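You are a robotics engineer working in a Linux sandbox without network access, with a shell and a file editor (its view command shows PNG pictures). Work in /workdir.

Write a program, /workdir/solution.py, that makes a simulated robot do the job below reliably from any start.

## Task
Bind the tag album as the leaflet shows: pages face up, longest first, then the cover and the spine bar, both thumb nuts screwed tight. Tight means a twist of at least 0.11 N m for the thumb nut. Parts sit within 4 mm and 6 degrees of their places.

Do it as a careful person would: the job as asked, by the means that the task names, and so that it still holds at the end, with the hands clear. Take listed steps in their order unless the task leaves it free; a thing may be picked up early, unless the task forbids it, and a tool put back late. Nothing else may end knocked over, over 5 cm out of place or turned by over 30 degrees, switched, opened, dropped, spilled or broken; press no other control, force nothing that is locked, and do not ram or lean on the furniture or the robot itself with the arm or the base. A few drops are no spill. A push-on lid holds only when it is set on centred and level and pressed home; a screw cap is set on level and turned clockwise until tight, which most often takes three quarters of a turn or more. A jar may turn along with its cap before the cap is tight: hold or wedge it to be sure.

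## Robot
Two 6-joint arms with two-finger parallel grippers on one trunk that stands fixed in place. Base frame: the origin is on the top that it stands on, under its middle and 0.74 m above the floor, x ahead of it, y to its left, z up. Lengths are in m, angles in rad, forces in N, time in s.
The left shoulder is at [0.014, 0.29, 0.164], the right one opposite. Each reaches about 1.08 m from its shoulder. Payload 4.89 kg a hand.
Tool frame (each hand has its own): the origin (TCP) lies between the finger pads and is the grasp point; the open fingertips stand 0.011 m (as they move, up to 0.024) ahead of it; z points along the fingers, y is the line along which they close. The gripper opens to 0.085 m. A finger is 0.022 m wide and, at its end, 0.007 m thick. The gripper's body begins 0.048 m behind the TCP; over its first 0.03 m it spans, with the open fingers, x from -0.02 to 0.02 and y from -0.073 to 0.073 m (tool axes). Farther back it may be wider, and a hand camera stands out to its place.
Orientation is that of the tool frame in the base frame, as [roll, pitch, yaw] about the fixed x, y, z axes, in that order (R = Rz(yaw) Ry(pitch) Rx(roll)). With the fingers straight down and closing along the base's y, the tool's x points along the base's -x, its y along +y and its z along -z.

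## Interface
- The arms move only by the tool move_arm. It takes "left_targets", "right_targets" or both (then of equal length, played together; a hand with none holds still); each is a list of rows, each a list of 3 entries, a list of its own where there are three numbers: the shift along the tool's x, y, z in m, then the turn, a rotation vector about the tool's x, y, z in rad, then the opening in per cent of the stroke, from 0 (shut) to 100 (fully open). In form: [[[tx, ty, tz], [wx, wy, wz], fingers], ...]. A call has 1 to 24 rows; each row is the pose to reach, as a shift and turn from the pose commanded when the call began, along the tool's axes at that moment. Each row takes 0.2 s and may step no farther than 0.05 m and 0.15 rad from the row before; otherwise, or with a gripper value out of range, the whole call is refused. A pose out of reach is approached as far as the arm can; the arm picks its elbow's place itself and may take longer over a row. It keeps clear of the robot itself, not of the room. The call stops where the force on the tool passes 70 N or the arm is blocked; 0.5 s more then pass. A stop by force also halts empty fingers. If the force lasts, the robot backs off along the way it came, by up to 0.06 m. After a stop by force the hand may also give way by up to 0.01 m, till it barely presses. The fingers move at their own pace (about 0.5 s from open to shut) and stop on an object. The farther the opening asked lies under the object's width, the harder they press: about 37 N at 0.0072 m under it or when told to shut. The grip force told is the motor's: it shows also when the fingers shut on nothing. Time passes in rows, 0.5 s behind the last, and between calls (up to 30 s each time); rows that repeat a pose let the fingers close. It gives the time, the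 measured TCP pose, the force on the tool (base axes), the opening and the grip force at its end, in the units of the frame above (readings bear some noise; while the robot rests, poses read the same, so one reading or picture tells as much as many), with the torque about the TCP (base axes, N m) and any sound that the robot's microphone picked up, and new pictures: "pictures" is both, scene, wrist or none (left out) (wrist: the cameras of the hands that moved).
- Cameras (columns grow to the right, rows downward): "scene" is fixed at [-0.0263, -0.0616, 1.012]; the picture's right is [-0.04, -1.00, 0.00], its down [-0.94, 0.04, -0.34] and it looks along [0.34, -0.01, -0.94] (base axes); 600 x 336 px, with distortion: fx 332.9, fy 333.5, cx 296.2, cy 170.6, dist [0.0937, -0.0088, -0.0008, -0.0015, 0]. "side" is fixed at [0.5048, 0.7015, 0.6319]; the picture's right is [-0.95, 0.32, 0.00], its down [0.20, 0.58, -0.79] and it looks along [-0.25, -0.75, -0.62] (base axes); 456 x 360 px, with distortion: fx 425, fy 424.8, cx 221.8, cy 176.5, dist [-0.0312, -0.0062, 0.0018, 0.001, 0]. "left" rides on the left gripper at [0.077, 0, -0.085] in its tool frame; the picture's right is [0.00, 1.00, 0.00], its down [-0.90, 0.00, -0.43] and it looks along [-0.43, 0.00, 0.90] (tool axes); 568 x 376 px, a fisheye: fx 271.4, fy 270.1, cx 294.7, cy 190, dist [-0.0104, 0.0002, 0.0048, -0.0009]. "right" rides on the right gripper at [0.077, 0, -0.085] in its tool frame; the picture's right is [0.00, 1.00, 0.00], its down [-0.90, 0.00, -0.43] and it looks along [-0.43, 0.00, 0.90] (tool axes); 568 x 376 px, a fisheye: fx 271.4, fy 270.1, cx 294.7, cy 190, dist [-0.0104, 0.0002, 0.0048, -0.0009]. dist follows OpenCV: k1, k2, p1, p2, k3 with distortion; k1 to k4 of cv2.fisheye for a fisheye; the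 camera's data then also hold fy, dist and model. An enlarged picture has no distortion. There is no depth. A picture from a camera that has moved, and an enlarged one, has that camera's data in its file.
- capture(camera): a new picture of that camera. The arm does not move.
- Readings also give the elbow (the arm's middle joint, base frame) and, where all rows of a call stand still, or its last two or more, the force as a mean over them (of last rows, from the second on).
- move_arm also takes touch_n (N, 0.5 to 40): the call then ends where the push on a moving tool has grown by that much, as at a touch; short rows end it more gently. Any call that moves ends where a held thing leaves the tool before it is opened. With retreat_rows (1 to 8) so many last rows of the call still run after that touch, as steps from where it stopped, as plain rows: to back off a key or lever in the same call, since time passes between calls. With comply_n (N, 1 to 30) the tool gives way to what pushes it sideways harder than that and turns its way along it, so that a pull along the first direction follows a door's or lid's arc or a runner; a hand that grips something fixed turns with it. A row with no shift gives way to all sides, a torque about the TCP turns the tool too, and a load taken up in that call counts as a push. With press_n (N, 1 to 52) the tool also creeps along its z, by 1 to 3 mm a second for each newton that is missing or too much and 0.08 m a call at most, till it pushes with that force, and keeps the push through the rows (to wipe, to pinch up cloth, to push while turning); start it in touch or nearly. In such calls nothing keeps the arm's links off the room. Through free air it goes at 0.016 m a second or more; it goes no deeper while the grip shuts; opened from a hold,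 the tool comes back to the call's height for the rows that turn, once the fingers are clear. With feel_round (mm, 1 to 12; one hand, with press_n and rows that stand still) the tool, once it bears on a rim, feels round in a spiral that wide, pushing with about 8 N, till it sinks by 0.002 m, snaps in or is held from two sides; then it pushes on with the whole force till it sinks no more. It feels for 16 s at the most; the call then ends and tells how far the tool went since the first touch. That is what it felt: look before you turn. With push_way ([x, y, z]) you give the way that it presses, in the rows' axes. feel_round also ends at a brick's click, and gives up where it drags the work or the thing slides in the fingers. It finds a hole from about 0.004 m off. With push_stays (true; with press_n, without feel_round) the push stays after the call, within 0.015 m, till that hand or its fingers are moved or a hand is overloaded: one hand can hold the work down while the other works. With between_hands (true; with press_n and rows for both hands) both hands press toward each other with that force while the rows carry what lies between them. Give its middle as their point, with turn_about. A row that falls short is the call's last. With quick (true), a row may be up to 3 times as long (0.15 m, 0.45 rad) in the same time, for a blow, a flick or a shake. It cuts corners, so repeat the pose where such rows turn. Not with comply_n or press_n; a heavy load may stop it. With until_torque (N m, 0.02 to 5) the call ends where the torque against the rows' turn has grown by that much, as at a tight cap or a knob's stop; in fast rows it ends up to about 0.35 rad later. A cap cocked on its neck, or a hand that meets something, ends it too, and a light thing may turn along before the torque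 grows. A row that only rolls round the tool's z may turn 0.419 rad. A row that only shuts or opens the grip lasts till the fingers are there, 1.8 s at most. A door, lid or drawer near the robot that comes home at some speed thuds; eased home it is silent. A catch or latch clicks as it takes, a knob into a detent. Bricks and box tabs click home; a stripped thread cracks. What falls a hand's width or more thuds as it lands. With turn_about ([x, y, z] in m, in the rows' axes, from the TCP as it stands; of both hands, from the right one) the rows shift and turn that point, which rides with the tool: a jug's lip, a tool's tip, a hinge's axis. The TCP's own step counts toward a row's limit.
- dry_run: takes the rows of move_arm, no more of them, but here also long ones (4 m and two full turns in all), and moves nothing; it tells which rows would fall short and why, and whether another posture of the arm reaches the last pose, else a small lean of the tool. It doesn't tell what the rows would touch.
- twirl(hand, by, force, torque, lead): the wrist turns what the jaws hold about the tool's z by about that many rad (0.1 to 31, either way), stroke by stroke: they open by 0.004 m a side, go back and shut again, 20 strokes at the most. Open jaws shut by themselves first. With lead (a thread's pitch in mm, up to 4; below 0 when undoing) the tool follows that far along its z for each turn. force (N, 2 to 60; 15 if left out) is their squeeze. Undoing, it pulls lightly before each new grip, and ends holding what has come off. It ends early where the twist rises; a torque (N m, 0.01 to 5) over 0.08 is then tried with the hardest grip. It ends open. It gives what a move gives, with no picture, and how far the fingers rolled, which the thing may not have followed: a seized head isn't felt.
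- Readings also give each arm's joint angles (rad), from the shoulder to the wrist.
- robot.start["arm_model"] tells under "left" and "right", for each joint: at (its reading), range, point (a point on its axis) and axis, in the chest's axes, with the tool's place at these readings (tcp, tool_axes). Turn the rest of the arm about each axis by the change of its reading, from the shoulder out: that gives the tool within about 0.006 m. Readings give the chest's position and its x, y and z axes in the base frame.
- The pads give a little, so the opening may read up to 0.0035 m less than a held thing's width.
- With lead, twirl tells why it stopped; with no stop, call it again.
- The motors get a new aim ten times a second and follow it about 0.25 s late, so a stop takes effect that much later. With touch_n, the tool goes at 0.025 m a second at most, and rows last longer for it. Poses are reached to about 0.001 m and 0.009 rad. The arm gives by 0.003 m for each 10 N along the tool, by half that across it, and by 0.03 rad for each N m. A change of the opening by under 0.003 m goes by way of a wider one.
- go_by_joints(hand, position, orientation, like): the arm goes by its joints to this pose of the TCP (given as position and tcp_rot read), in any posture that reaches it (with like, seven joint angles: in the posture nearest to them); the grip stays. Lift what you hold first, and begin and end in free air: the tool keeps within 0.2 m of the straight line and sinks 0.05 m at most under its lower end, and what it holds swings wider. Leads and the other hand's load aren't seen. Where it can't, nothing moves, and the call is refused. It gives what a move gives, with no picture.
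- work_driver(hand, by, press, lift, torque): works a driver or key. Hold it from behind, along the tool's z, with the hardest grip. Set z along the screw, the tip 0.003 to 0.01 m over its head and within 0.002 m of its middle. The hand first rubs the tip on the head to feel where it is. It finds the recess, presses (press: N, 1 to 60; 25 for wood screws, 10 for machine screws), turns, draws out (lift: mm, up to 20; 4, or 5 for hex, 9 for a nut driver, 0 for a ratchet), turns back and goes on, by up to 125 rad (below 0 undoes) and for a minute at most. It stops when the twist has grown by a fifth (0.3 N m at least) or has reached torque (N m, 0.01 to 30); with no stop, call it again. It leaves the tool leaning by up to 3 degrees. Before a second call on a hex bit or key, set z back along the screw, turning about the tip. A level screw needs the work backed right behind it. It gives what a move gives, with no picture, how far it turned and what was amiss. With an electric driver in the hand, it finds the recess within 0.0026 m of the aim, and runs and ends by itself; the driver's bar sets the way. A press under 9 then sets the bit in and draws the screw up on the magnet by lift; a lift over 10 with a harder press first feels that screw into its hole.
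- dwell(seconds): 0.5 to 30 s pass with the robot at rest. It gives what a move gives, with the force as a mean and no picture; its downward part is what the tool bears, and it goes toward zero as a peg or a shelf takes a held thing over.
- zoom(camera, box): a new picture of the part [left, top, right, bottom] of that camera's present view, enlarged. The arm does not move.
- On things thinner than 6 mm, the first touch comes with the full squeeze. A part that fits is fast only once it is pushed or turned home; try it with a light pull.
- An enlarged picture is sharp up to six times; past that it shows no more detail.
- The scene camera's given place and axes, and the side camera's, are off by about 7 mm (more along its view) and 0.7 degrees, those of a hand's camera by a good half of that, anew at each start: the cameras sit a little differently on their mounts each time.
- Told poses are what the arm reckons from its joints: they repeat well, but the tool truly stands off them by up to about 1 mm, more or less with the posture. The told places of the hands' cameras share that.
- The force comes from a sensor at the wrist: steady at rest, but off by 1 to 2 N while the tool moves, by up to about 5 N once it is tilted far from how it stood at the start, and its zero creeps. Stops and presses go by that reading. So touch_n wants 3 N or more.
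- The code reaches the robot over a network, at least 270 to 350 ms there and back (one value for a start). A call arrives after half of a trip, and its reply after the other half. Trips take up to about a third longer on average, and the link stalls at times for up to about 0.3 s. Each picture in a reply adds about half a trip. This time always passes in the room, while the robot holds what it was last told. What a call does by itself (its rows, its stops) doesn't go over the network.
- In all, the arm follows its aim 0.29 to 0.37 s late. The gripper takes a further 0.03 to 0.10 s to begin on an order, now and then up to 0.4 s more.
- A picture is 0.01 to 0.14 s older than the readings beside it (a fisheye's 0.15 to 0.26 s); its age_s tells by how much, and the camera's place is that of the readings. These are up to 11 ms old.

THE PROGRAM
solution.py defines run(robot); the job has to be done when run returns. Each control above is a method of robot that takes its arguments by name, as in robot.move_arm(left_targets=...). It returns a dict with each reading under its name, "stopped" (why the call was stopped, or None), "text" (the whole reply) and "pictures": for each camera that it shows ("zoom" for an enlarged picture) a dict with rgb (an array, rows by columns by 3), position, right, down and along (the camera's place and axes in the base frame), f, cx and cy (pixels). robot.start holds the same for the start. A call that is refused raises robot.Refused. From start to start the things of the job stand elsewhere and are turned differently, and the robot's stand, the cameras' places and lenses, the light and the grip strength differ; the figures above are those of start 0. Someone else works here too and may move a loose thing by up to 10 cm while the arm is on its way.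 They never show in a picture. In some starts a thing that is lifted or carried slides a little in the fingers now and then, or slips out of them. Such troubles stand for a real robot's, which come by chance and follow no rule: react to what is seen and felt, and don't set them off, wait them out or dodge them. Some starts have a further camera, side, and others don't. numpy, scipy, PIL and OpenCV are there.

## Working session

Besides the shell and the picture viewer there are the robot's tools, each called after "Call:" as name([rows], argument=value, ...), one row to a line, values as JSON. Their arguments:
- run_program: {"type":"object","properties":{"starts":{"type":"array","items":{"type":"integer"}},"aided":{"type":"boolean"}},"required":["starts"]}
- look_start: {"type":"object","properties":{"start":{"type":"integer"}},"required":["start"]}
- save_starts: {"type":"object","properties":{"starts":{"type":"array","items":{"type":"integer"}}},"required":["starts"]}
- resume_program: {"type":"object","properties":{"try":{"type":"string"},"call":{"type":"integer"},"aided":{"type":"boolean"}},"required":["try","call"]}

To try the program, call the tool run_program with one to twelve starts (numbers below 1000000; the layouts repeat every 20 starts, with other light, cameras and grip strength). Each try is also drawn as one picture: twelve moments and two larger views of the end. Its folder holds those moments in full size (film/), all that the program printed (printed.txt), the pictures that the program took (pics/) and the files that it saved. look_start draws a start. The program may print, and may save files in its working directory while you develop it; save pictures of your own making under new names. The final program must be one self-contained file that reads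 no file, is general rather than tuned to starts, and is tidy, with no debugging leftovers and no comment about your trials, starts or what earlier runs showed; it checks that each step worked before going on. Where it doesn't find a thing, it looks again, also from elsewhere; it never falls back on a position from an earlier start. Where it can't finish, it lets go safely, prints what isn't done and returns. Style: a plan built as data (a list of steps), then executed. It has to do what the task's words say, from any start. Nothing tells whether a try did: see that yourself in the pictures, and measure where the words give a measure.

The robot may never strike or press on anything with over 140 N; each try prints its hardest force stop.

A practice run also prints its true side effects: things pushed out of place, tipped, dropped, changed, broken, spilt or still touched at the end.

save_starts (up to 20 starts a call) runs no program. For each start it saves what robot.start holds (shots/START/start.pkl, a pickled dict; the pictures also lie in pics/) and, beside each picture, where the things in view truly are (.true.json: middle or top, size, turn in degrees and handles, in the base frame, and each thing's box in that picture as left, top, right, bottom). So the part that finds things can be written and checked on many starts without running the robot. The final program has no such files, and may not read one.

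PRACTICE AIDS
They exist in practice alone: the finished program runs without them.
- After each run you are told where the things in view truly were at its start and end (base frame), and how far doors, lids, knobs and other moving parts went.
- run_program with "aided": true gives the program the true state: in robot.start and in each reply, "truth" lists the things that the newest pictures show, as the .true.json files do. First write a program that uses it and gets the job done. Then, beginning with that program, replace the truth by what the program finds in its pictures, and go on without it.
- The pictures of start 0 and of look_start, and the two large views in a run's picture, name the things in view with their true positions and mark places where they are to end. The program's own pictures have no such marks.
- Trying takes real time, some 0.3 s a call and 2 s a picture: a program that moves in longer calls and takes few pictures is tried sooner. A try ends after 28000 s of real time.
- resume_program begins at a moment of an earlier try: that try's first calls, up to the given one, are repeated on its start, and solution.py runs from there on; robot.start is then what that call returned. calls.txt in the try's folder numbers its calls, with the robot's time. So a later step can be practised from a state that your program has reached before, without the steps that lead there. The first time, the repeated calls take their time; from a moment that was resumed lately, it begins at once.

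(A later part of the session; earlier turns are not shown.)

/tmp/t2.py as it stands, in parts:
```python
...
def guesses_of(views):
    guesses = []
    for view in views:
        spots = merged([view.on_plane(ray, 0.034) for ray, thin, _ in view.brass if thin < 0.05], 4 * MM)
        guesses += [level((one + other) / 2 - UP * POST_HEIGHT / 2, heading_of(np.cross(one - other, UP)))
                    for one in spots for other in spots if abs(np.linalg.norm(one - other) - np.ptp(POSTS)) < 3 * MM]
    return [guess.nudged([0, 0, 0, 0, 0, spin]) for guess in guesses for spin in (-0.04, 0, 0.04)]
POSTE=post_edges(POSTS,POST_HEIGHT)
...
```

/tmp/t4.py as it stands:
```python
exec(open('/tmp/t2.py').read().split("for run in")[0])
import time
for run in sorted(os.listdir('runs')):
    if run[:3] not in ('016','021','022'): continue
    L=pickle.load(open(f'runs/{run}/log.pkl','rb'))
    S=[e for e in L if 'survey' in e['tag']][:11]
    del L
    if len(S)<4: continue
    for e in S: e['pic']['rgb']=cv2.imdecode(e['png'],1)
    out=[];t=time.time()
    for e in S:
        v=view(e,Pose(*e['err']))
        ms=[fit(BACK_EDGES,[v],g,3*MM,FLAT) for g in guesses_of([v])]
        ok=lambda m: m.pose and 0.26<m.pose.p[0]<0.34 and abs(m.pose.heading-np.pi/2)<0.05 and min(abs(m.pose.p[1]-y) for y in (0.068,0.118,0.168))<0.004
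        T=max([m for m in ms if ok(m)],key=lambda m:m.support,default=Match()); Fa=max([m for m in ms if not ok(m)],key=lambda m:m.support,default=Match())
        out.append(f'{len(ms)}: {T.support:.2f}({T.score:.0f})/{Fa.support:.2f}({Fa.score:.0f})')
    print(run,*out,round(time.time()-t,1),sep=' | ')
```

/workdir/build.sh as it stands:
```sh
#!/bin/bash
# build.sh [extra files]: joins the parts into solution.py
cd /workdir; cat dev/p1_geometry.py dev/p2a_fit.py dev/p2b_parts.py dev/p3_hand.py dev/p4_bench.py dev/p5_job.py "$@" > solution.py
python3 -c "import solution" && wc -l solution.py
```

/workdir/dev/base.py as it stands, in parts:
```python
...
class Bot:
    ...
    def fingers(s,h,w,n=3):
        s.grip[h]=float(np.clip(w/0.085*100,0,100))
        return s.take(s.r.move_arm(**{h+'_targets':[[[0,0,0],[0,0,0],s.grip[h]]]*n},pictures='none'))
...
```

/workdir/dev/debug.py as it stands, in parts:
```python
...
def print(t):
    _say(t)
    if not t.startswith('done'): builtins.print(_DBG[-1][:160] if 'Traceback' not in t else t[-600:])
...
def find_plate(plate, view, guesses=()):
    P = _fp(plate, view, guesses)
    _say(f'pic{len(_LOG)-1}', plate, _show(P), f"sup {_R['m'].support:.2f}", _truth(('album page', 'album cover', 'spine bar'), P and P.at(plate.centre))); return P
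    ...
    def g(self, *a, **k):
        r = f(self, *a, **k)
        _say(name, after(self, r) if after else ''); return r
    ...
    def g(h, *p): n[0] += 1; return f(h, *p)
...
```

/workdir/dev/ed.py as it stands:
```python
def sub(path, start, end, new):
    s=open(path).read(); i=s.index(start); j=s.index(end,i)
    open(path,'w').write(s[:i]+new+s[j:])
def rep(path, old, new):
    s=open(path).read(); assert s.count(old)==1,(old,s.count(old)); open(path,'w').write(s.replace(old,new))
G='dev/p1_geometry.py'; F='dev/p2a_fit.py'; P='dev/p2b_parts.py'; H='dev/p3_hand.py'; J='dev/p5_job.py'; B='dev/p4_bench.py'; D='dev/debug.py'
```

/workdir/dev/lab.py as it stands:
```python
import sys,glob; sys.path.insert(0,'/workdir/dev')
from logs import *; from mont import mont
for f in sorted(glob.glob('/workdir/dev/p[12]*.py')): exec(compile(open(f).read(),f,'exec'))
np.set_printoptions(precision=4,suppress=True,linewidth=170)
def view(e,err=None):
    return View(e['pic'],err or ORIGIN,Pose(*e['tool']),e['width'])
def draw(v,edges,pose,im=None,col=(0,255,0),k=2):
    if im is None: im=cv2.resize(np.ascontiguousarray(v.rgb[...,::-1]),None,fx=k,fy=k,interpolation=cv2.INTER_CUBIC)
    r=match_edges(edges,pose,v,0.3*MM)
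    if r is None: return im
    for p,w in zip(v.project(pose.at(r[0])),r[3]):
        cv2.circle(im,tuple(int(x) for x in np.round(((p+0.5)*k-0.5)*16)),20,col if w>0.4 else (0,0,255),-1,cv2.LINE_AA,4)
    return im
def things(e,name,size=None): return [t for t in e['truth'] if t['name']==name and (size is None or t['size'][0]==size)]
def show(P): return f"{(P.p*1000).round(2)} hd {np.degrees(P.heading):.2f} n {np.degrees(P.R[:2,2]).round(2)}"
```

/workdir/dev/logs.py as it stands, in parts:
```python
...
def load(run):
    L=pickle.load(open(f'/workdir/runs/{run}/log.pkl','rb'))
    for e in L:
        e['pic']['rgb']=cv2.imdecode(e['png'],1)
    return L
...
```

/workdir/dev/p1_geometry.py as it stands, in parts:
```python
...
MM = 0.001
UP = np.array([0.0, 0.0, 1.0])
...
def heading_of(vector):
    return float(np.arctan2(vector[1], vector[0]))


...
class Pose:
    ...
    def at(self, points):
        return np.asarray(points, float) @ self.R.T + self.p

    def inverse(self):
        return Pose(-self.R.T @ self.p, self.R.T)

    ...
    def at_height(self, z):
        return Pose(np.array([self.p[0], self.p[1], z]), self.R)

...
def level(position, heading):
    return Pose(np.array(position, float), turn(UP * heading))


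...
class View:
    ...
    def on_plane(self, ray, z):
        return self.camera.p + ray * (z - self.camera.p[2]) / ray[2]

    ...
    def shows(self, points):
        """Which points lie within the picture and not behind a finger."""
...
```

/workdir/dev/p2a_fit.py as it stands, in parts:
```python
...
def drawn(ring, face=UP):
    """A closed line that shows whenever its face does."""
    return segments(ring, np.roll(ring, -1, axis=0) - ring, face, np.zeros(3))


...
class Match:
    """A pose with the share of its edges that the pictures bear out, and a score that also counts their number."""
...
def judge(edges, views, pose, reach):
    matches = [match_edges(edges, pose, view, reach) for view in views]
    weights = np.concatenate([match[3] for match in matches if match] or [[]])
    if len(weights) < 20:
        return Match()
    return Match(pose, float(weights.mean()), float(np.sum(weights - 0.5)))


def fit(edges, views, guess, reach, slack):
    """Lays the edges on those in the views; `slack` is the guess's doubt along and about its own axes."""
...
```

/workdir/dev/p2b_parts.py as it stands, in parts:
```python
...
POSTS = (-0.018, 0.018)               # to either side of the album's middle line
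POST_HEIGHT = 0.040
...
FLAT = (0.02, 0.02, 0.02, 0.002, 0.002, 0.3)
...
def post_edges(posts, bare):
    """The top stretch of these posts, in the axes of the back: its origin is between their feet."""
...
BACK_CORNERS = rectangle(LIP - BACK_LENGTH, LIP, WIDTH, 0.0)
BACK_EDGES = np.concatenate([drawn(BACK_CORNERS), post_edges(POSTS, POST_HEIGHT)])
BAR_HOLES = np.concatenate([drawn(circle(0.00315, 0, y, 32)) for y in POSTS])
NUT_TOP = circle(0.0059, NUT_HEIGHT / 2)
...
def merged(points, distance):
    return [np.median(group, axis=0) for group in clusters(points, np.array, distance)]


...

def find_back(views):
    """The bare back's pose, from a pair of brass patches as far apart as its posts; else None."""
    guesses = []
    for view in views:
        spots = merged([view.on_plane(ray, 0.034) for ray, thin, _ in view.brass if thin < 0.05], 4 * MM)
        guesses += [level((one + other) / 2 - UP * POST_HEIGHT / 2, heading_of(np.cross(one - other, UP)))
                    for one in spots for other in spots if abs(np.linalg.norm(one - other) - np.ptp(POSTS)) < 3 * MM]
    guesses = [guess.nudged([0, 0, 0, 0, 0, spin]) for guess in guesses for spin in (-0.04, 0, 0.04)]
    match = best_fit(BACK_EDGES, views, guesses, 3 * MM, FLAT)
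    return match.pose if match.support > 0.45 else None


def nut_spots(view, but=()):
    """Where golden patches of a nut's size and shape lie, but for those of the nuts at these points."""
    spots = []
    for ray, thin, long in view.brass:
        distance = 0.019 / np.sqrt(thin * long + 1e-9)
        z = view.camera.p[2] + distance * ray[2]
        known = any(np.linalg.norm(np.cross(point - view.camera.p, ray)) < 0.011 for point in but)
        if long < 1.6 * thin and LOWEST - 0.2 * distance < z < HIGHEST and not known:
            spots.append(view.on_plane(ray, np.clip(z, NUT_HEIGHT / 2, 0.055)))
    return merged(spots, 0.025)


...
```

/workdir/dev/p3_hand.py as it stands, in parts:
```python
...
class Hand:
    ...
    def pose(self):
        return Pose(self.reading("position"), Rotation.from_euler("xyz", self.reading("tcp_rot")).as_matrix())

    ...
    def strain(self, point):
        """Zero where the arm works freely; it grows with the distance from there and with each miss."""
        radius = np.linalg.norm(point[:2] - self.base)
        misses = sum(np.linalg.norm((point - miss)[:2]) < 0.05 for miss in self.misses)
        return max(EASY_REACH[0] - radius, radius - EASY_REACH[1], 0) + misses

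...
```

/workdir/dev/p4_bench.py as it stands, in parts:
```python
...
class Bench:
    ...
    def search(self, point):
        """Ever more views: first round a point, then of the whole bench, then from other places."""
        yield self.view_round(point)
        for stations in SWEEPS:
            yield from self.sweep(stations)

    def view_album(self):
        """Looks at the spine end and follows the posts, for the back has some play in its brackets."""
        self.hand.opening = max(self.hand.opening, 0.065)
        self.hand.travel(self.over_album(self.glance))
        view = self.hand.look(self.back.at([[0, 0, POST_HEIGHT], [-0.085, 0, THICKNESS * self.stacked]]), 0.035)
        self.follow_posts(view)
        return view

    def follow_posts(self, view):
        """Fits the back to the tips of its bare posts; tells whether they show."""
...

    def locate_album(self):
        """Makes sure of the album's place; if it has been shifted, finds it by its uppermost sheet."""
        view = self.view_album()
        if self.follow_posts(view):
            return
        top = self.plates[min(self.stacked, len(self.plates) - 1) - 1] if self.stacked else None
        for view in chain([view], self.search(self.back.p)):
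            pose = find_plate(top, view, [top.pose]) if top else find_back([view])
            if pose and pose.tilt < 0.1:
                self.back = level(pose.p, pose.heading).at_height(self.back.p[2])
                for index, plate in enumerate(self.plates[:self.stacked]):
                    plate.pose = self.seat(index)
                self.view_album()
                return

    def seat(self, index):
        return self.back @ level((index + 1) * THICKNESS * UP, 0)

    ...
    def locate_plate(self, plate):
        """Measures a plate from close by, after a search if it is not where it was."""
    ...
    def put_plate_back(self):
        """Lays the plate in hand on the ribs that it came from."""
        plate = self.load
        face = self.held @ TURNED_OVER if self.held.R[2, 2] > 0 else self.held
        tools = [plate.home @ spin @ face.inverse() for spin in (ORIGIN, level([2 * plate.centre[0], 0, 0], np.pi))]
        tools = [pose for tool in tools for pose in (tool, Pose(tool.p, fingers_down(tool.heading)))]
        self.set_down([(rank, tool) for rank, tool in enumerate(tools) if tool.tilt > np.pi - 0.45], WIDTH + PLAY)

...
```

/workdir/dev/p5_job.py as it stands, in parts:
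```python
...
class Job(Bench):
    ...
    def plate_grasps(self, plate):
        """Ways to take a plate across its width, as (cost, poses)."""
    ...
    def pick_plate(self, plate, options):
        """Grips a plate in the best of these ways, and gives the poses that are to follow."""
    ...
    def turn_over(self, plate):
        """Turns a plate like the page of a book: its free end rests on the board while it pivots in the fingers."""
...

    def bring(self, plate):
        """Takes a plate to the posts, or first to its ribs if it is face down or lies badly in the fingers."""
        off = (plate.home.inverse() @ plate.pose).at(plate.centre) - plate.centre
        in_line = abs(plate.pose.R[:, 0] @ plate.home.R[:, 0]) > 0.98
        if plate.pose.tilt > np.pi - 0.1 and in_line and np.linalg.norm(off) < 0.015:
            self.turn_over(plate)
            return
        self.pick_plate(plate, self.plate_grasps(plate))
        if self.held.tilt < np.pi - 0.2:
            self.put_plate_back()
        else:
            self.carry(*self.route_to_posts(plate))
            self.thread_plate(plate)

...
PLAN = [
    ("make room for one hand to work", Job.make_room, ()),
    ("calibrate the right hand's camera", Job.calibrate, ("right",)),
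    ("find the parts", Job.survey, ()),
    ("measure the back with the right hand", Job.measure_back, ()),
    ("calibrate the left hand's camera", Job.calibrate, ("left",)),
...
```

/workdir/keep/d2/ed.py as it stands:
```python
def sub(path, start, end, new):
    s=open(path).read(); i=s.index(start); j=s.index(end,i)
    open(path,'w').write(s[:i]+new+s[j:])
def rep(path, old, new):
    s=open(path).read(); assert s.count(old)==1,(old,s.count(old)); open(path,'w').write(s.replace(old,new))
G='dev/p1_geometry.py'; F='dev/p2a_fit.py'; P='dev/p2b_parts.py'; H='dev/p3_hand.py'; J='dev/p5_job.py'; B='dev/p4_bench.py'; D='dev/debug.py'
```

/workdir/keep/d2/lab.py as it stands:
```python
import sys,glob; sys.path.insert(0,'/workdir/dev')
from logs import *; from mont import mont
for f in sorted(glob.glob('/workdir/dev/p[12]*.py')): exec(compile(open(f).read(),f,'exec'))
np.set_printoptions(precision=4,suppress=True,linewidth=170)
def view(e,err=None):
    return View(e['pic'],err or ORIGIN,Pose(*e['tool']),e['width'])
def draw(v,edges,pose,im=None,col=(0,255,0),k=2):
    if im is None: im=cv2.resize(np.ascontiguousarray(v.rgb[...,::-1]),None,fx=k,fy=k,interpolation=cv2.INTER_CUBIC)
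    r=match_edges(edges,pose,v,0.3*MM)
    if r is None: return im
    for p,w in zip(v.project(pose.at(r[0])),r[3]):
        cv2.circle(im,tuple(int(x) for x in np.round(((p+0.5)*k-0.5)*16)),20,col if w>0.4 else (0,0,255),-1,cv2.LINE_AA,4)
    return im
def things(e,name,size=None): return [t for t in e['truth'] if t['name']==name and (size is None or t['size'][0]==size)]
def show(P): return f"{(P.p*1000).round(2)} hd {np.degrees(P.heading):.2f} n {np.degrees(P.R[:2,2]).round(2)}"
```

```bash
cd /workdir && sed -i 's/for g in guesses_of(\[v\])\]/for g in guesses_of([v]) if v.shows(g.at(drawn(BACK_CORNERS)[:,0])).mean()>0.85]/; s/abs(m.pose.heading-np.pi\/2)<0.05/abs(m.pose.heading-np.pi\/2)<0.12/' /tmp/t4.py && python3 /tmp/t4.py
```

```text
016_start1 | 3: 0.00(-inf)/0.05(-217) | 27: 0.60(51)/0.43(-35) | 12: 0.45(-23)/0.27(-114) | 24: 0.56(30)/0.55(25) | 1.6
016_start10 | 0: 0.00(-inf)/0.00(-inf) | 18: 0.57(32)/0.43(-35) | 12: 0.42(-38)/0.28(-107) | 18: 0.54(21)/0.32(-89) | 1.2
016_start17 | 3: 0.00(-inf)/0.07(-160) | 6: 0.59(44)/0.17(-163) | 6: 0.55(25)/0.54(20) | 3: 0.00(-inf)/0.37(-63) | 0.6
016_start6 | 0: 0.00(-inf)/0.00(-inf) | 6: 0.64(69)/0.16(-164) | 6: 0.54(18)/0.31(-91) | 30: 0.57(32)/0.53(17) | 1.1
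021_start0 | 3: 0.00(-inf)/0.12(-163) | 10: 0.61(55)/0.22(-122) | 12: 0.50(0)/0.29(-103) | 25: 0.62(58)/0.59(45) | 1.1
021_start16 | 0: 0.00(-inf)/0.00(-inf) | 9: 0.64(69)/0.15(-160) | 9: 0.59(43)/0.31(-90) | 18: 0.60(49)/0.36(-69) | 0.9
022_start0 | 9: 0.00(-inf)/0.29(-101) | 11: 0.60(51)/0.22(-123) | 15: 0.51(5)/0.29(-103) | 10: 0.60(50)/0.60(51) | 1.1
022_start12 | 0: 0.00(-inf)/0.00(-inf) | 3: 0.56(29)/0.00(-inf) | 6: 0.48(-12)/0.28(-107) | 6: 0.51(7)/0.33(-84) | 0.5
022_start15 | 0: 0.00(-inf)/0.00(-inf) | 3: 0.59(46)/0.00(-inf) | 6: 0.55(23)/0.31(-90) | 12: 0.63(61)/0.39(-52) | 0.6
022_start16 | 0: 0.00(-inf)/0.00(-inf) | 9: 0.65(70)/0.15(-167) | 9: 0.57(36)/0.31(-93) | 30: 0.61(53)/0.48(-8) | 1.2
022_start3 | 6: 0.00(-inf)/0.06(-212) | 6: 0.60(50)/0.16(-167) | 15: 0.44(-29)/0.30(-97) | 18: 0.57(32)/0.49(-7) | 1.2
022_start4 | 0: 0.00(-inf)/0.00(-inf) | 3: 0.56(28)/0.00(-inf) | 6: 0.46(-19)/0.28(-108) | 6: 0.53(14)/0.53(14) | 3: 0.00(-inf)/0.32(-90) | 12: 0.52(9)/0.32(-85) | 3: 0.60(47)/0.00(-inf) | 3: 0.57(27)/0.00(-inf) | 6: 0.60(47)/0.00(-inf) | 0: 0.00(-inf)/0.00(-inf) | 3: 0.00(-inf)/0.56(17) | 1.7
022_start5 | 9: 0.00(-inf)/0.10(-195) | 12: 0.62(56)/0.30(-96) | 6: 0.49(-5)/0.28(-105) | 24: 0.58(39)/0.38(-57) | 1.4
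022_start6 | 0: 0.00(-inf)/0.00(-inf) | 6: 0.65(72)/0.16(-164) | 6: 0.54(18)/0.32(-88) | 30: 0.58(38)/0.57(32) | 1.0
022_start7 | 13: 0.00(-inf)/0.47(-13) | 6: 0.61(51)/0.14(-173) | 13: 0.45(-25)/0.28(-106) | 30: 0.55(23)/0.48(-11) | 1.6
022_start9 | 0: 0.00(-inf)/0.00(-inf) | 6: 0.59(41)/0.18(-154) | 12: 0.53(13)/0.30(-98) | 12: 0.61(54)/0.61(52) | 0.9
```

```bash
cd /workdir && sed -i "s|out.append(f'{len(ms)}: .*|out.append(f'{show(Fa.pose)[:40]} {Fa.support:.2f}' if Fa.support>0.42 else '')|" /tmp/t4.py && python3 /tmp/t4.py
```

```text
016_start1 |  | [353.6  -65.35  20.96] hd 90.05 n [-0.01 0.43 |  | [323.42 172.52  19.66] hd 90.32 n [-0.   0.55 | 1.6
016_start10 |  | [354.23 -65.25  20.31] hd 90.26 n [-0.01 0.43 |  |  | 1.2
016_start17 |  |  | [323.3   72.72  22.4 ] hd 90.86 n [0.01  0.54 |  | 0.7
016_start6 |  |  |  | [324.18 172.1   19.48] hd 88.92 n [-0.   0.53 | 1.1
021_start0 |  |  |  | [276.14 125.64  18.98] hd 91.22 n [ 0.   0.59 | 1.3
021_start16 |  |  |  |  | 0.9
022_start0 |  |  |  | [276.   123.14  16.  ] hd 90.78 n [-0.   0.60 | 1.1
022_start12 |  |  |  |  | 0.6
022_start15 |  |  |  |  | 0.6
022_start16 |  |  |  | [255.96 363.89  20.22] hd 89.86 n [-0.   0.48 | 1.1
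022_start3 |  |  |  | [254.84 363.07  20.34] hd 90.01 n [-0.   0.49 | 1.1
022_start4 |  |  |  | [325.4  172.08  17.7 ] hd 90.59 n [ 0.   0.53 |  |  |  |  |  |  | [351.93 -72.3   19.04] hd 90.42 n [0. 0. 0.56 | 1.6
022_start5 |  |  |  |  | 1.2
022_start6 |  |  |  | [324.   172.1   19.66] hd 89.85 n [-0.   0.57 | 1.1
022_start7 | [356.44 -70.68  19.65] hd 89.77 n [-0.   0.47 |  |  | [256.09 364.45  19.78] hd 89.79 n [0. 0. 0.48 | 1.4
022_start9 |  |  |  | [275.44 123.6   17.83] hd 91.04 n [-0.   0.61 | 0.8
```

```bash
cd /workdir && cat > /tmp/t5.py <<'E'
exec(open('/tmp/t2.py').read().split("for run in")[0])
import time
OUT=drawn(BACK_CORNERS)
for run in sorted(os.listdir('runs')):
    if run[:3] not in ('016','021','022'): continue
    L=pickle.load(open(f'runs/{run}/log.pkl','rb'))
    S=[e for e in L if 'survey' in e['tag']][:11]
    del L
    if len(S)<4: continue
    for e in S: e['pic']['rgb']=cv2.imdecode(e['png'],1)
    out=[];t=time.time()
    for e in S:
        v=view(e,Pose(*e['err']))
        ms=[fit(BACK_EDGES,[v],g,3*MM,FLAT) for g in guesses_of([v]) if v.shows(g.at(OUT[:,0])).mean()>0.85]
        ms=[Match(m.pose,min(judge(E,[v],m.pose,0.3*MM).support for E in (OUT,POSTE))) for m in ms if m.pose]
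        ok=lambda m: m.pose and 0.26<m.pose.p[0]<0.34 and abs(m.pose.heading-np.pi/2)<0.12 and min(abs(m.pose.p[1]-y) for y in (0.068,0.118,0.168))<0.009
        T=max([m for m in ms if ok(m)],key=lambda m:m.support,default=Match()); Fa=max([m for m in ms if not ok(m)],key=lambda m:m.support,default=Match())
        out.append(f'{len(ms)}: {T.support:.2f}/{Fa.support:.2f}'+(f' {(T.pose.p*1000).round()}' if T.pose else ''))
    print(run,*out,round(time.time()-t,1),sep=' | ')
E
python3 /tmp/t5.py
```

```text
016_start1 | 3: 0.00/0.05 | 27: 0.52/0.15 [325. 168.  15.] | 12: 0.44/0.18 [324. 169.  15.] | 24: 0.49/0.30 [323. 171.  18.] | 1.4
016_start10 | 0: 0.00/0.00 | 18: 0.46/0.14 [324. 169.  14.] | 12: 0.39/0.12 [325. 171.  22.] | 18: 0.48/0.16 [325. 172.  16.] | 1.1
016_start17 | 3: 0.00/0.06 | 6: 0.54/0.10 [324.  69.  14.] | 6: 0.48/0.11 [323.  73.  22.] | 3: 0.00/0.17 | 0.5
016_start6 | 0: 0.00/0.00 | 6: 0.56/0.12 [325. 167.  14.] | 6: 0.47/0.15 [325. 168.  13.] | 30: 0.50/0.20 [324. 171.  18.] | 0.8
021_start0 | 3: 0.00/0.12 | 10: 0.53/0.20 [274. 120.  13.] | 12: 0.42/0.09 [275. 120.  16.] | 25: 0.56/0.17 [275. 117.  11.] | 1.1
021_start16 | 0: 0.00/0.00 | 9: 0.56/0.12 [326. 169.  14.] | 9: 0.53/0.16 [326. 169.  14.] | 18: 0.54/0.15 [326. 171.  16.] | 0.8
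022_start0 | 9: 0.00/0.12 | 11: 0.53/0.20 [275. 120.  13.] | 15: 0.44/0.11 [275. 119.  12.] | 10: 0.54/0.15 [276. 123.  16.] | 1.1
022_start12 | 0: 0.00/0.00 | 3: 0.48/0.00 [328. 168.  14.] | 6: 0.41/0.10 [327. 169.  16.] | 6: 0.43/0.13 [326. 170.  15.] | 0.4
022_start15 | 0: 0.00/0.00 | 3: 0.52/0.00 [272. 170.  11.] | 6: 0.45/0.08 [274. 168.  13.] | 12: 0.58/0.17 [275. 172.  17.] | 0.5
022_start16 | 0: 0.00/0.00 | 9: 0.58/0.11 [327. 168.  14.] | 9: 0.53/0.15 [326. 169.  13.] | 30: 0.55/0.30 [325. 170.  14.] | 0.9
022_start3 | 6: 0.00/0.05 | 6: 0.51/0.12 [325. 168.  14.] | 15: 0.40/0.15 [325. 168.  14.] | 18: 0.49/0.32 [325. 169.  14.] | 1.1
022_start4 | 0: 0.00/0.00 | 3: 0.47/0.00 [322. 168.  14.] | 6: 0.41/0.17 [324. 169.  14.] | 6: 0.45/0.12 [325. 172.  18.] | 3: 0.00/0.12 | 12: 0.44/0.12 [325. 169.  14.] | 3: 0.58/0.00 [324. 169.  13.] | 3: 0.51/0.00 [322. 168.  13.] | 6: 0.53/0.00 [323. 168.  12.] | 0: 0.00/0.00 | 3: 0.00/0.47 | 1.3
022_start5 | 9: 0.00/0.07 | 12: 0.52/0.13 [324. 168.  14.] | 6: 0.44/0.10 [325. 169.  15.] | 24: 0.51/0.23 [325. 171.  17.] | 1.0
022_start6 | 0: 0.00/0.00 | 6: 0.57/0.12 [326. 167.  14.] | 6: 0.49/0.19 [325. 168.  14.] | 30: 0.52/0.20 [324. 171.  19.] | 1.0
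022_start7 | 13: 0.00/0.22 | 6: 0.52/0.10 [327. 169.  14.] | 13: 0.41/0.18 [326. 171.  23.] | 30: 0.46/0.30 [325. 170.  14.] | 1.3
022_start9 | 0: 0.00/0.00 | 6: 0.50/0.06 [275. 117.  16.] | 12: 0.46/0.11 [274. 117.  12.] | 12: 0.54/0.12 [275. 124.  18.] | 0.7
```

```bash
cd /workdir && python3 - <<'E'
exec(open('dev/ed.py').read())
sub(P,'def find_back(views):','def nut_spots(','''def find_back(views):
    """The bare back's pose, from a pair of brass patches as far apart as its posts; else None."""
    guesses = []
    for view in views:
        spots = merged([view.on_plane(ray, 0.034) for ray, thin, _ in view.brass if thin < 0.05], 4 * MM)
        poses = [level((one + other) / 2 - UP * POST_HEIGHT / 2, heading_of(np.cross(one - other, UP)))
                 for one in spots for other in spots if abs(np.linalg.norm(one - other) - np.ptp(POSTS)) < 3 * MM]
        guesses += [pose for pose in poses if view.shows(pose.at(BACK_EDGES[:, 0])).mean() > 0.85]
    matches = [fit(BACK_EDGES, views, guess @ level([0, 0, 0], spin), 3 * MM, FLAT)
               for guess in guesses for spin in (-0.04, 0, 0.04)]
    match = max(matches, key=lambda match: match.support, default=Match())
    return match.pose if match.support > 0.3 else None


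''')
sub(B,'    def locate_album(self):','    def seat(self','''    def locate_album(self):
        """Makes sure of the album's place; if it has been shifted, finds it by its uppermost sheet."""
        known, view = self.back, self.view_album()
        if self.follow_posts(view):
            return
        top = self.plates[min(self.stacked, len(self.plates) - 1) - 1] if self.stacked else None
        for view in chain([view], self.search(known.p)):
            pose = find_plate(top, view, [top.pose]) if top else find_back([view])
            if pose and pose.tilt < 0.1:
                self.back = level(pose.p, pose.heading).at_height(known.p[2])
                if self.follow_posts(self.view_album()) or top:
                    for index, plate in enumerate(self.plates[:self.stacked]):
                        plate.pose = self.seat(index)
                    return
                self.back = known

''')
E
cat > /tmp/t6.py <<'E'
exec(open('dev/lab.py').read())
import os,time
for run in sorted(os.listdir('runs')):
    if run[:3] not in ('016','021','022'): continue
    L=pickle.load(open(f'runs/{run}/log.pkl','rb'))
    S=[e for e in L if 'survey' in e['tag']][:11]
    del L
    if len(S)<4: continue
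    for e in S: e['pic']['rgb']=cv2.imdecode(e['png'],1)
    V=[view(e,Pose(*e['err'])) for e in S]
    for W in (V[:4],V[4:],V) if len(V)>4 else (V,):
        t=time.time(); p=find_back(W); print(run,p and show(p),round(time.time()-t,1))
E
python3 /tmp/t6.py
```

```text
016_start1 [324.37 168.43  14.95] hd 90.03 n [-0.   -0.04] 4.2
016_start10 [324.68 168.92  13.54] hd 90.26 n [-0.02  0.02] 3.3
016_start17 [323.75  68.86  14.04] hd 89.80 n [ 0.01 -0.08] 1.6
016_start6 [325.02 167.24  13.45] hd 90.24 n [0.01 0.03] 2.5
021_start0 [274.65 119.3   13.26] hd 89.65 n [-0.03 -0.03] 3.7
021_start16 [326.02 168.78  13.91] hd 90.40 n [-0.01 -0.06] 2.2
022_start0 [274.95 119.94  13.17] hd 89.67 n [-0.02 -0.06] 2.8
022_start12 [327.63 168.24  13.49] hd 89.96 n [-0.   -0.01] 1.0
022_start15 [273.59 168.42  13.69] hd 90.35 n [-0.01  0.03] 1.3
022_start16 [326.16 168.6   13.29] hd 89.94 n [ 0.01 -0.02] 3.2
022_start3 [324.8  168.37  13.34] hd 90.37 n [ 0.   -0.05] 3.2
022_start4 [325.33 167.87  13.36] hd 89.53 n [-0.01 -0.01] 1.1
022_start4 [322.77 168.18  13.65] hd 90.60 n [0.02 0.05] 3.1
022_start4 [322.8  168.12  13.31] hd 90.59 n [0.01 0.02] 6.6
022_start5 [324.74 167.89  13.89] hd 90.15 n [-0.02 -0.04] 3.6
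022_start6 [325.16 167.36  14.14] hd 89.98 n [0.01 0.04] 2.4
022_start7 [256.5  364.54  20.14] hd 89.78 n [ 0. -0.] 3.4
022_start9 [274.44 117.86  13.03] hd 89.67 n [0.01 0.  ] 2.0
```

```bash
cd /workdir && python3 - <<'E'
exec(open('dev/ed.py').read())
rep(P,'''BACK_EDGES = np.concatenate([drawn(BACK_CORNERS), post_edges(POSTS, POST_HEIGHT)])
''','''BACK_PARTS = drawn(BACK_CORNERS), post_edges(POSTS, POST_HEIGHT)
BACK_EDGES = np.concatenate(BACK_PARTS)
''')
sub(P,'    matches = [fit(BACK_EDGES, views, guess @','def nut_spots(','''    poses = [fit(BACK_EDGES, views, guess @ level([0, 0, 0], spin), 3 * MM, FLAT).pose
             for guess in guesses for spin in (-0.04, 0, 0.04)]
    matches = [min((judge(part, views, pose, 0.3 * MM) for part in BACK_PARTS), key=lambda match: match.support)
               for pose in poses if pose]
    match = max(matches, key=lambda match: match.support, default=Match())
    return match.pose if match.support > 0.27 else None


''')
E
cat > /tmp/t6.py <<'E'
exec(open('dev/lab.py').read())
import os,time,inspect
src=open('dev/p2b_parts.py').read(); src=src[src.index('def find_back'):src.index('def nut_spots')].replace("return match.pose if match.support > 0.27 else None","return match,max([m.support for m in matches if m.pose and np.linalg.norm(m.pose.p-match.pose.p)>0.01],default=0)")
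exec(src)
for run in sorted(os.listdir('runs')):
    if run[:3] not in ('016','021','022'): continue
    L=pickle.load(open(f'runs/{run}/log.pkl','rb'))
    S=[e for e in L if 'survey' in e['tag']][:11]
    del L
    if len(S)<4: continue
    for e in S: e['pic']['rgb']=cv2.imdecode(e['png'],1)
    V=[view(e,Pose(*e['err'])) for e in S]
    for W in (V[:4],V[4:],V) if len(V)>4 else (V,):
        t=time.time(); m,s=find_back(W); print(run,show(m.pose),f'{m.support:.2f} second {s:.2f}',round(time.time()-t,1))
E
python3 /tmp/t6.py
```

```text
016_start1 [324.35 168.43  14.95] hd 90.06 n [ 0.   -0.04] 0.49 second 0.27 4.4
016_start10 [324.68 168.92  13.54] hd 90.26 n [-0.02  0.02] 0.45 second 0.22 3.5
016_start17 [323.75  68.86  14.04] hd 89.80 n [ 0.01 -0.08] 0.52 second 0.25 1.7
016_start6 [325.02 167.24  13.45] hd 90.24 n [0.01 0.03] 0.52 second 0.24 2.7
021_start0 [274.66 119.31  13.34] hd 89.66 n [-0.03 -0.03] 0.51 second 0.23 3.8
021_start16 [326.02 168.76  13.93] hd 90.41 n [-0.01 -0.06] 0.55 second 0.23 2.4
022_start0 [274.95 119.94  13.18] hd 89.67 n [-0.02 -0.06] 0.51 second 0.24 3.1
022_start12 [327.62 168.24  13.49] hd 89.98 n [-0.   -0.01] 0.45 second 0.00 1.2
022_start15 [273.59 168.42  13.69] hd 90.35 n [-0.01  0.03] 0.47 second 0.18 1.4
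022_start16 [326.16 168.6   13.29] hd 89.94 n [ 0.01 -0.02] 0.55 second 0.27 3.3
022_start3 [324.8  168.37  13.34] hd 90.37 n [ 0.   -0.05] 0.48 second 0.29 3.5
022_start4 [325.33 167.87  13.36] hd 89.53 n [-0.01 -0.01] 0.36 second 0.00 1.2
022_start4 [323.07 168.17  13.6 ] hd 90.65 n [0.   0.05] 0.42 second 0.06 3.4
022_start4 [322.8  168.12  13.31] hd 90.59 n [0.01 0.02] 0.40 second 0.05 7.6
022_start5 [324.74 167.89  13.89] hd 90.16 n [-0.02 -0.04] 0.48 second 0.10 3.8
022_start6 [325.16 167.36  14.14] hd 89.98 n [0.01 0.04] 0.53 second 0.24 2.7
022_start7 [326.47 169.66  13.28] hd 89.89 n [-0.   -0.03] 0.47 second 0.29 3.8
022_start9 [274.44 117.86  13.03] hd 89.67 n [0.01 0.  ] 0.53 second 0.11 2.3
```

```bash
cd /workdir && cat dev/x_flip.py dev/x_stuck.py; cat runs/021_start0/printed.txt | head -30
```

```text
_CAP = 420
PLAN[4:] = []
def _flip(job, i):
    job.use_hand_at = lambda *a: None
    plate = job.plates[i]
    for k in range(2):
        job.locate_plate(plate)
        job.turn_over(plate)
    job.locate_plate(plate)
PLAN += [(f'flip {i}', _flip, (i,)) for i in (4, 6, 1)]
ATTEMPTS = 2

def run(robot):
    np.set_printoptions(precision=3, suppress=True, linewidth=200)
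    print(list(robot.start))
    robot.start.setdefault('arm_model', {n: {'point': [[0.014, s*0.29, 0]]} for n, s in (('left', 1), ('right', -1))})
    job = Job(robot); h = job.hand
    print(h.pose.p, np.degrees(h.pose.heading), np.degrees(h.pose.tilt), h.reading('joint angles'), h.base)
    end = Pose(np.array([0.36, -0.2, 0.2]), fingers_down(np.pi/2))
    path = h.route(end)
    samples = [path[0], *path[-3:0:-(len(path) // 12 + 1)][::-1], *path[-2:]]
    for s in samples: print(s.p, round(np.degrees(s.heading)), round(np.degrees(s.tilt)), round(h.roll(s), 2), round(h.elbow_out(s), 3))
    print(robot.dry_run(right_targets=h.rows(samples))['text'])
    print(robot.dry_run(right_targets=h.rows(path[:24]))['text'])
[227s #129] trouble (flip 1): the 149 mm page is out of the right hand's reach
[234s #136] trouble (flip 1): the 149 mm page is out of the right hand's reach
[234s #136] NOT DONE: flip 1
[237s #141] trouble (flip 1): the 149 mm page is out of the right hand's reach
[244s #148] trouble (flip 1): the 149 mm page is out of the right hand's reach
last: [244s #148] trouble (flip 1): the 149 mm page is out of the right hand's reach
```

```bash
cd /workdir && python3 - <<'E'
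exec(open('dev/ed.py').read())
sub(J,'    def bring(self, plate):','        self.pick_plate(plate, self.plate_grasps(plate))','''    def bring(self, plate):
        """Takes a plate to the posts, or first to its ribs if it is face down or lies badly in the fingers."""
        if self.stacked and all(hand.strain(plate.home.at(plate.centre)) >= 1 for hand in (self.hand, self.other)):
            previous = self.plates[self.stacked - 1]      # neither hand can work there, and these ribs are free
            plate.home = previous.home @ level(previous.centre - plate.centre, 0)
        off = (plate.home.inverse() @ plate.pose).at(plate.centre) - plate.centre
        in_line = abs(plate.pose.R[:, 0] @ plate.home.R[:, 0]) > 0.98
        if plate.pose.tilt > np.pi - 0.1 and in_line and np.linalg.norm(off) < 0.015:
            self.turn_over(plate)
            return
''')
E
cat > dev/x_flip2.py <<'E'

_CAP = 800
def _spoil(job, i):
    plate = job.plates[i]; home = plate.home; previous = job.plates[i - 1]
    plate.home = previous.home @ level(previous.centre - plate.centre, 0)
    job.locate_plate(plate)
    job.pick_plate(plate, job.plate_grasps(plate)); job.put_plate_back()
    job.locate_plate(plate)
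    job.turn_over(plate)
    job.locate_plate(plate)
    plate.home = home
    job.pick_plate(plate, job.plate_grasps(plate)); job.put_plate_back()
PLAN.insert(9, ('spoil', _spoil, (3,)))
PLAN[12:] = []
E
./build.sh dev/debug.py dev/x_flip2.py
```

```text
1738 solution.py
```

Call:
run_program(starts=[4,0], aided=true)

```text
start 4: the program ran to its end; ended at 508 s after 292 calls; force stops 0; side effects: none; picture: runs/023_start4/film.png
truly, at the start (base frame, m): album page middle [0.255, -0.12, 0.019], turned -90.0 degrees; album page middle [0.355, 0.31, 0.019], turned -90.0 degrees; album page middle [0.455, -0.12, 0.019], turned -90.0 degrees; album page middle [0.255, 0.31, 0.019], turned -90.0 degrees; album page middle [0.355, -0.12, 0.019], turned -90.0 degrees; album page middle [0.455, 0.31, 0.019], turned -90.0 degrees; album cover middle [0.44, 0.095, 0.019], turned -90.0 degrees; spine bar middle [0.245, 0.145, 0.019], turned 0.0 degrees; thumb nut middle [0.146, 0.087, 0.007], turned -102.0 degrees; thumb nut middle [0.213, 0.053, 0.015], turned 6.0 degrees; tag album leaflet middle [0.62, 0.095, 0.133], turned -90.0 degrees; green paper pad middle [0.635, -0.25, 0.008], turned -90.0 degrees; orange paper pad middle [0.635, -0.42, 0.013], turned -89.0 degrees; tag album board middle [0.355, 0.095, 0.009], turned -90.0 degrees; album back middle [0.325, 0.095, 0.031], turned -90.0 degrees; white paper pad middle [0.635, 0.44, 0.015], turned -91.0 degrees
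truly, at the end (base frame, m): album page middle [0.324, 0.101, 0.016], turned -90.0 degrees; album page middle [0.325, 0.106, 0.02], turned -90.0 degrees; album page middle [0.325, 0.111, 0.024], turned -89.0 degrees; album page middle [0.325, 0.116, 0.028], turned -89.0 degrees; album page middle [0.324, 0.121, 0.032], turned -90.0 degrees; album page middle [0.455, 0.31, 0.019], turned -90.0 degrees; album cover middle [0.44, 0.095, 0.019], turned -90.0 degrees; spine bar middle [0.245, 0.145, 0.019], turned 0.0 degrees; thumb nut middle [0.146, 0.087, 0.007], turned -102.0 degrees; thumb nut middle [0.213, 0.053, 0.015], turned 6.0 degrees; album back middle [0.324, 0.096, 0.031], turned -90.0 degrees; tag album board middle [0.355, 0.095, 0.009], turned -90.0 degrees; tag album leaflet middle [0.62, 0.095, 0.133], turned -90.0 degrees
[305s #188] trouble (put page 4 on the posts): the 129 mm page is out of the right hand's reach
[326s #200] trouble (put page 4 on the posts): the 129 mm page is out of the left hand's reach
last: [508s #295] done: put page 5 on the posts

start 0: the program ran to its end; ended at 495 s after 277 calls; force stops 0; side effects: none; picture: runs/023_start0/film.png
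truly, at the start (base frame, m): album page middle [0.205, -0.17, 0.019], turned -90.0 degrees; album page middle [0.305, 0.26, 0.019], turned -90.0 degrees; album page middle [0.405, -0.17, 0.019], turned -90.0 degrees; album page middle [0.205, 0.26, 0.019], turned -90.0 degrees; album page middle [0.305, -0.17, 0.019], turned -90.0 degrees; album page middle [0.405, 0.26, 0.019], turned -90.0 degrees; album cover middle [0.39, 0.045, 0.019], turned -90.0 degrees; spine bar middle [0.195, 0.095, 0.019], turned 0.0 degrees; thumb nut middle [0.057, 0.08, 0.007], turned 95.0 degrees; thumb nut middle [0.221, -0.05, 0.015], turned 7.0 degrees; tag album leaflet middle [0.57, 0.045, 0.133], turned -90.0 degrees; orange paper pad middle [0.585, -0.47, 0.013], turned -89.0 degrees; green paper pad middle [0.585, -0.3, 0.008], turned -89.0 degrees; white paper pad middle [0.585, 0.39, 0.015], turned -91.0 degrees; tag album board middle [0.305, 0.045, 0.009], turned -90.0 degrees; album back middle [0.275, 0.045, 0.031], turned -90.0 degrees
truly, at the end (base frame, m): album page middle [0.276, 0.05, 0.016], turned -90.0 degrees; album page middle [0.275, 0.055, 0.02], turned -90.0 degrees; album page middle [0.276, 0.06, 0.024], turned -90.0 degrees; album page middle [0.276, 0.065, 0.028], turned -90.0 degrees; album page middle [0.275, 0.07, 0.032], turned -90.0 degrees; album page middle [0.405, 0.26, 0.019], turned -90.0 degrees; album cover middle [0.39, 0.045, 0.019], turned -90.0 degrees; spine bar middle [0.195, 0.095, 0.019], turned 0.0 degrees; thumb nut middle [0.057, 0.08, 0.007], turned 95.0 degrees; thumb nut middle [0.221, -0.05, 0.015], turned 7.0 degrees; album back middle [0.275, 0.045, 0.031], turned -90.0 degrees; tag album board middle [0.305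, 0.045, 0.009], turned -90.0 degrees; tag album leaflet middle [0.567, 0.045, 0.133], turned -90.0 degrees
[314s #189] trouble (put page 4 on the posts): the 130 mm page is out of the right hand's reach
[335s #203] trouble (put page 4 on the posts): the 130 mm page is out of the left hand's reach
last: [494s #282] done: put page 5 on the posts
```

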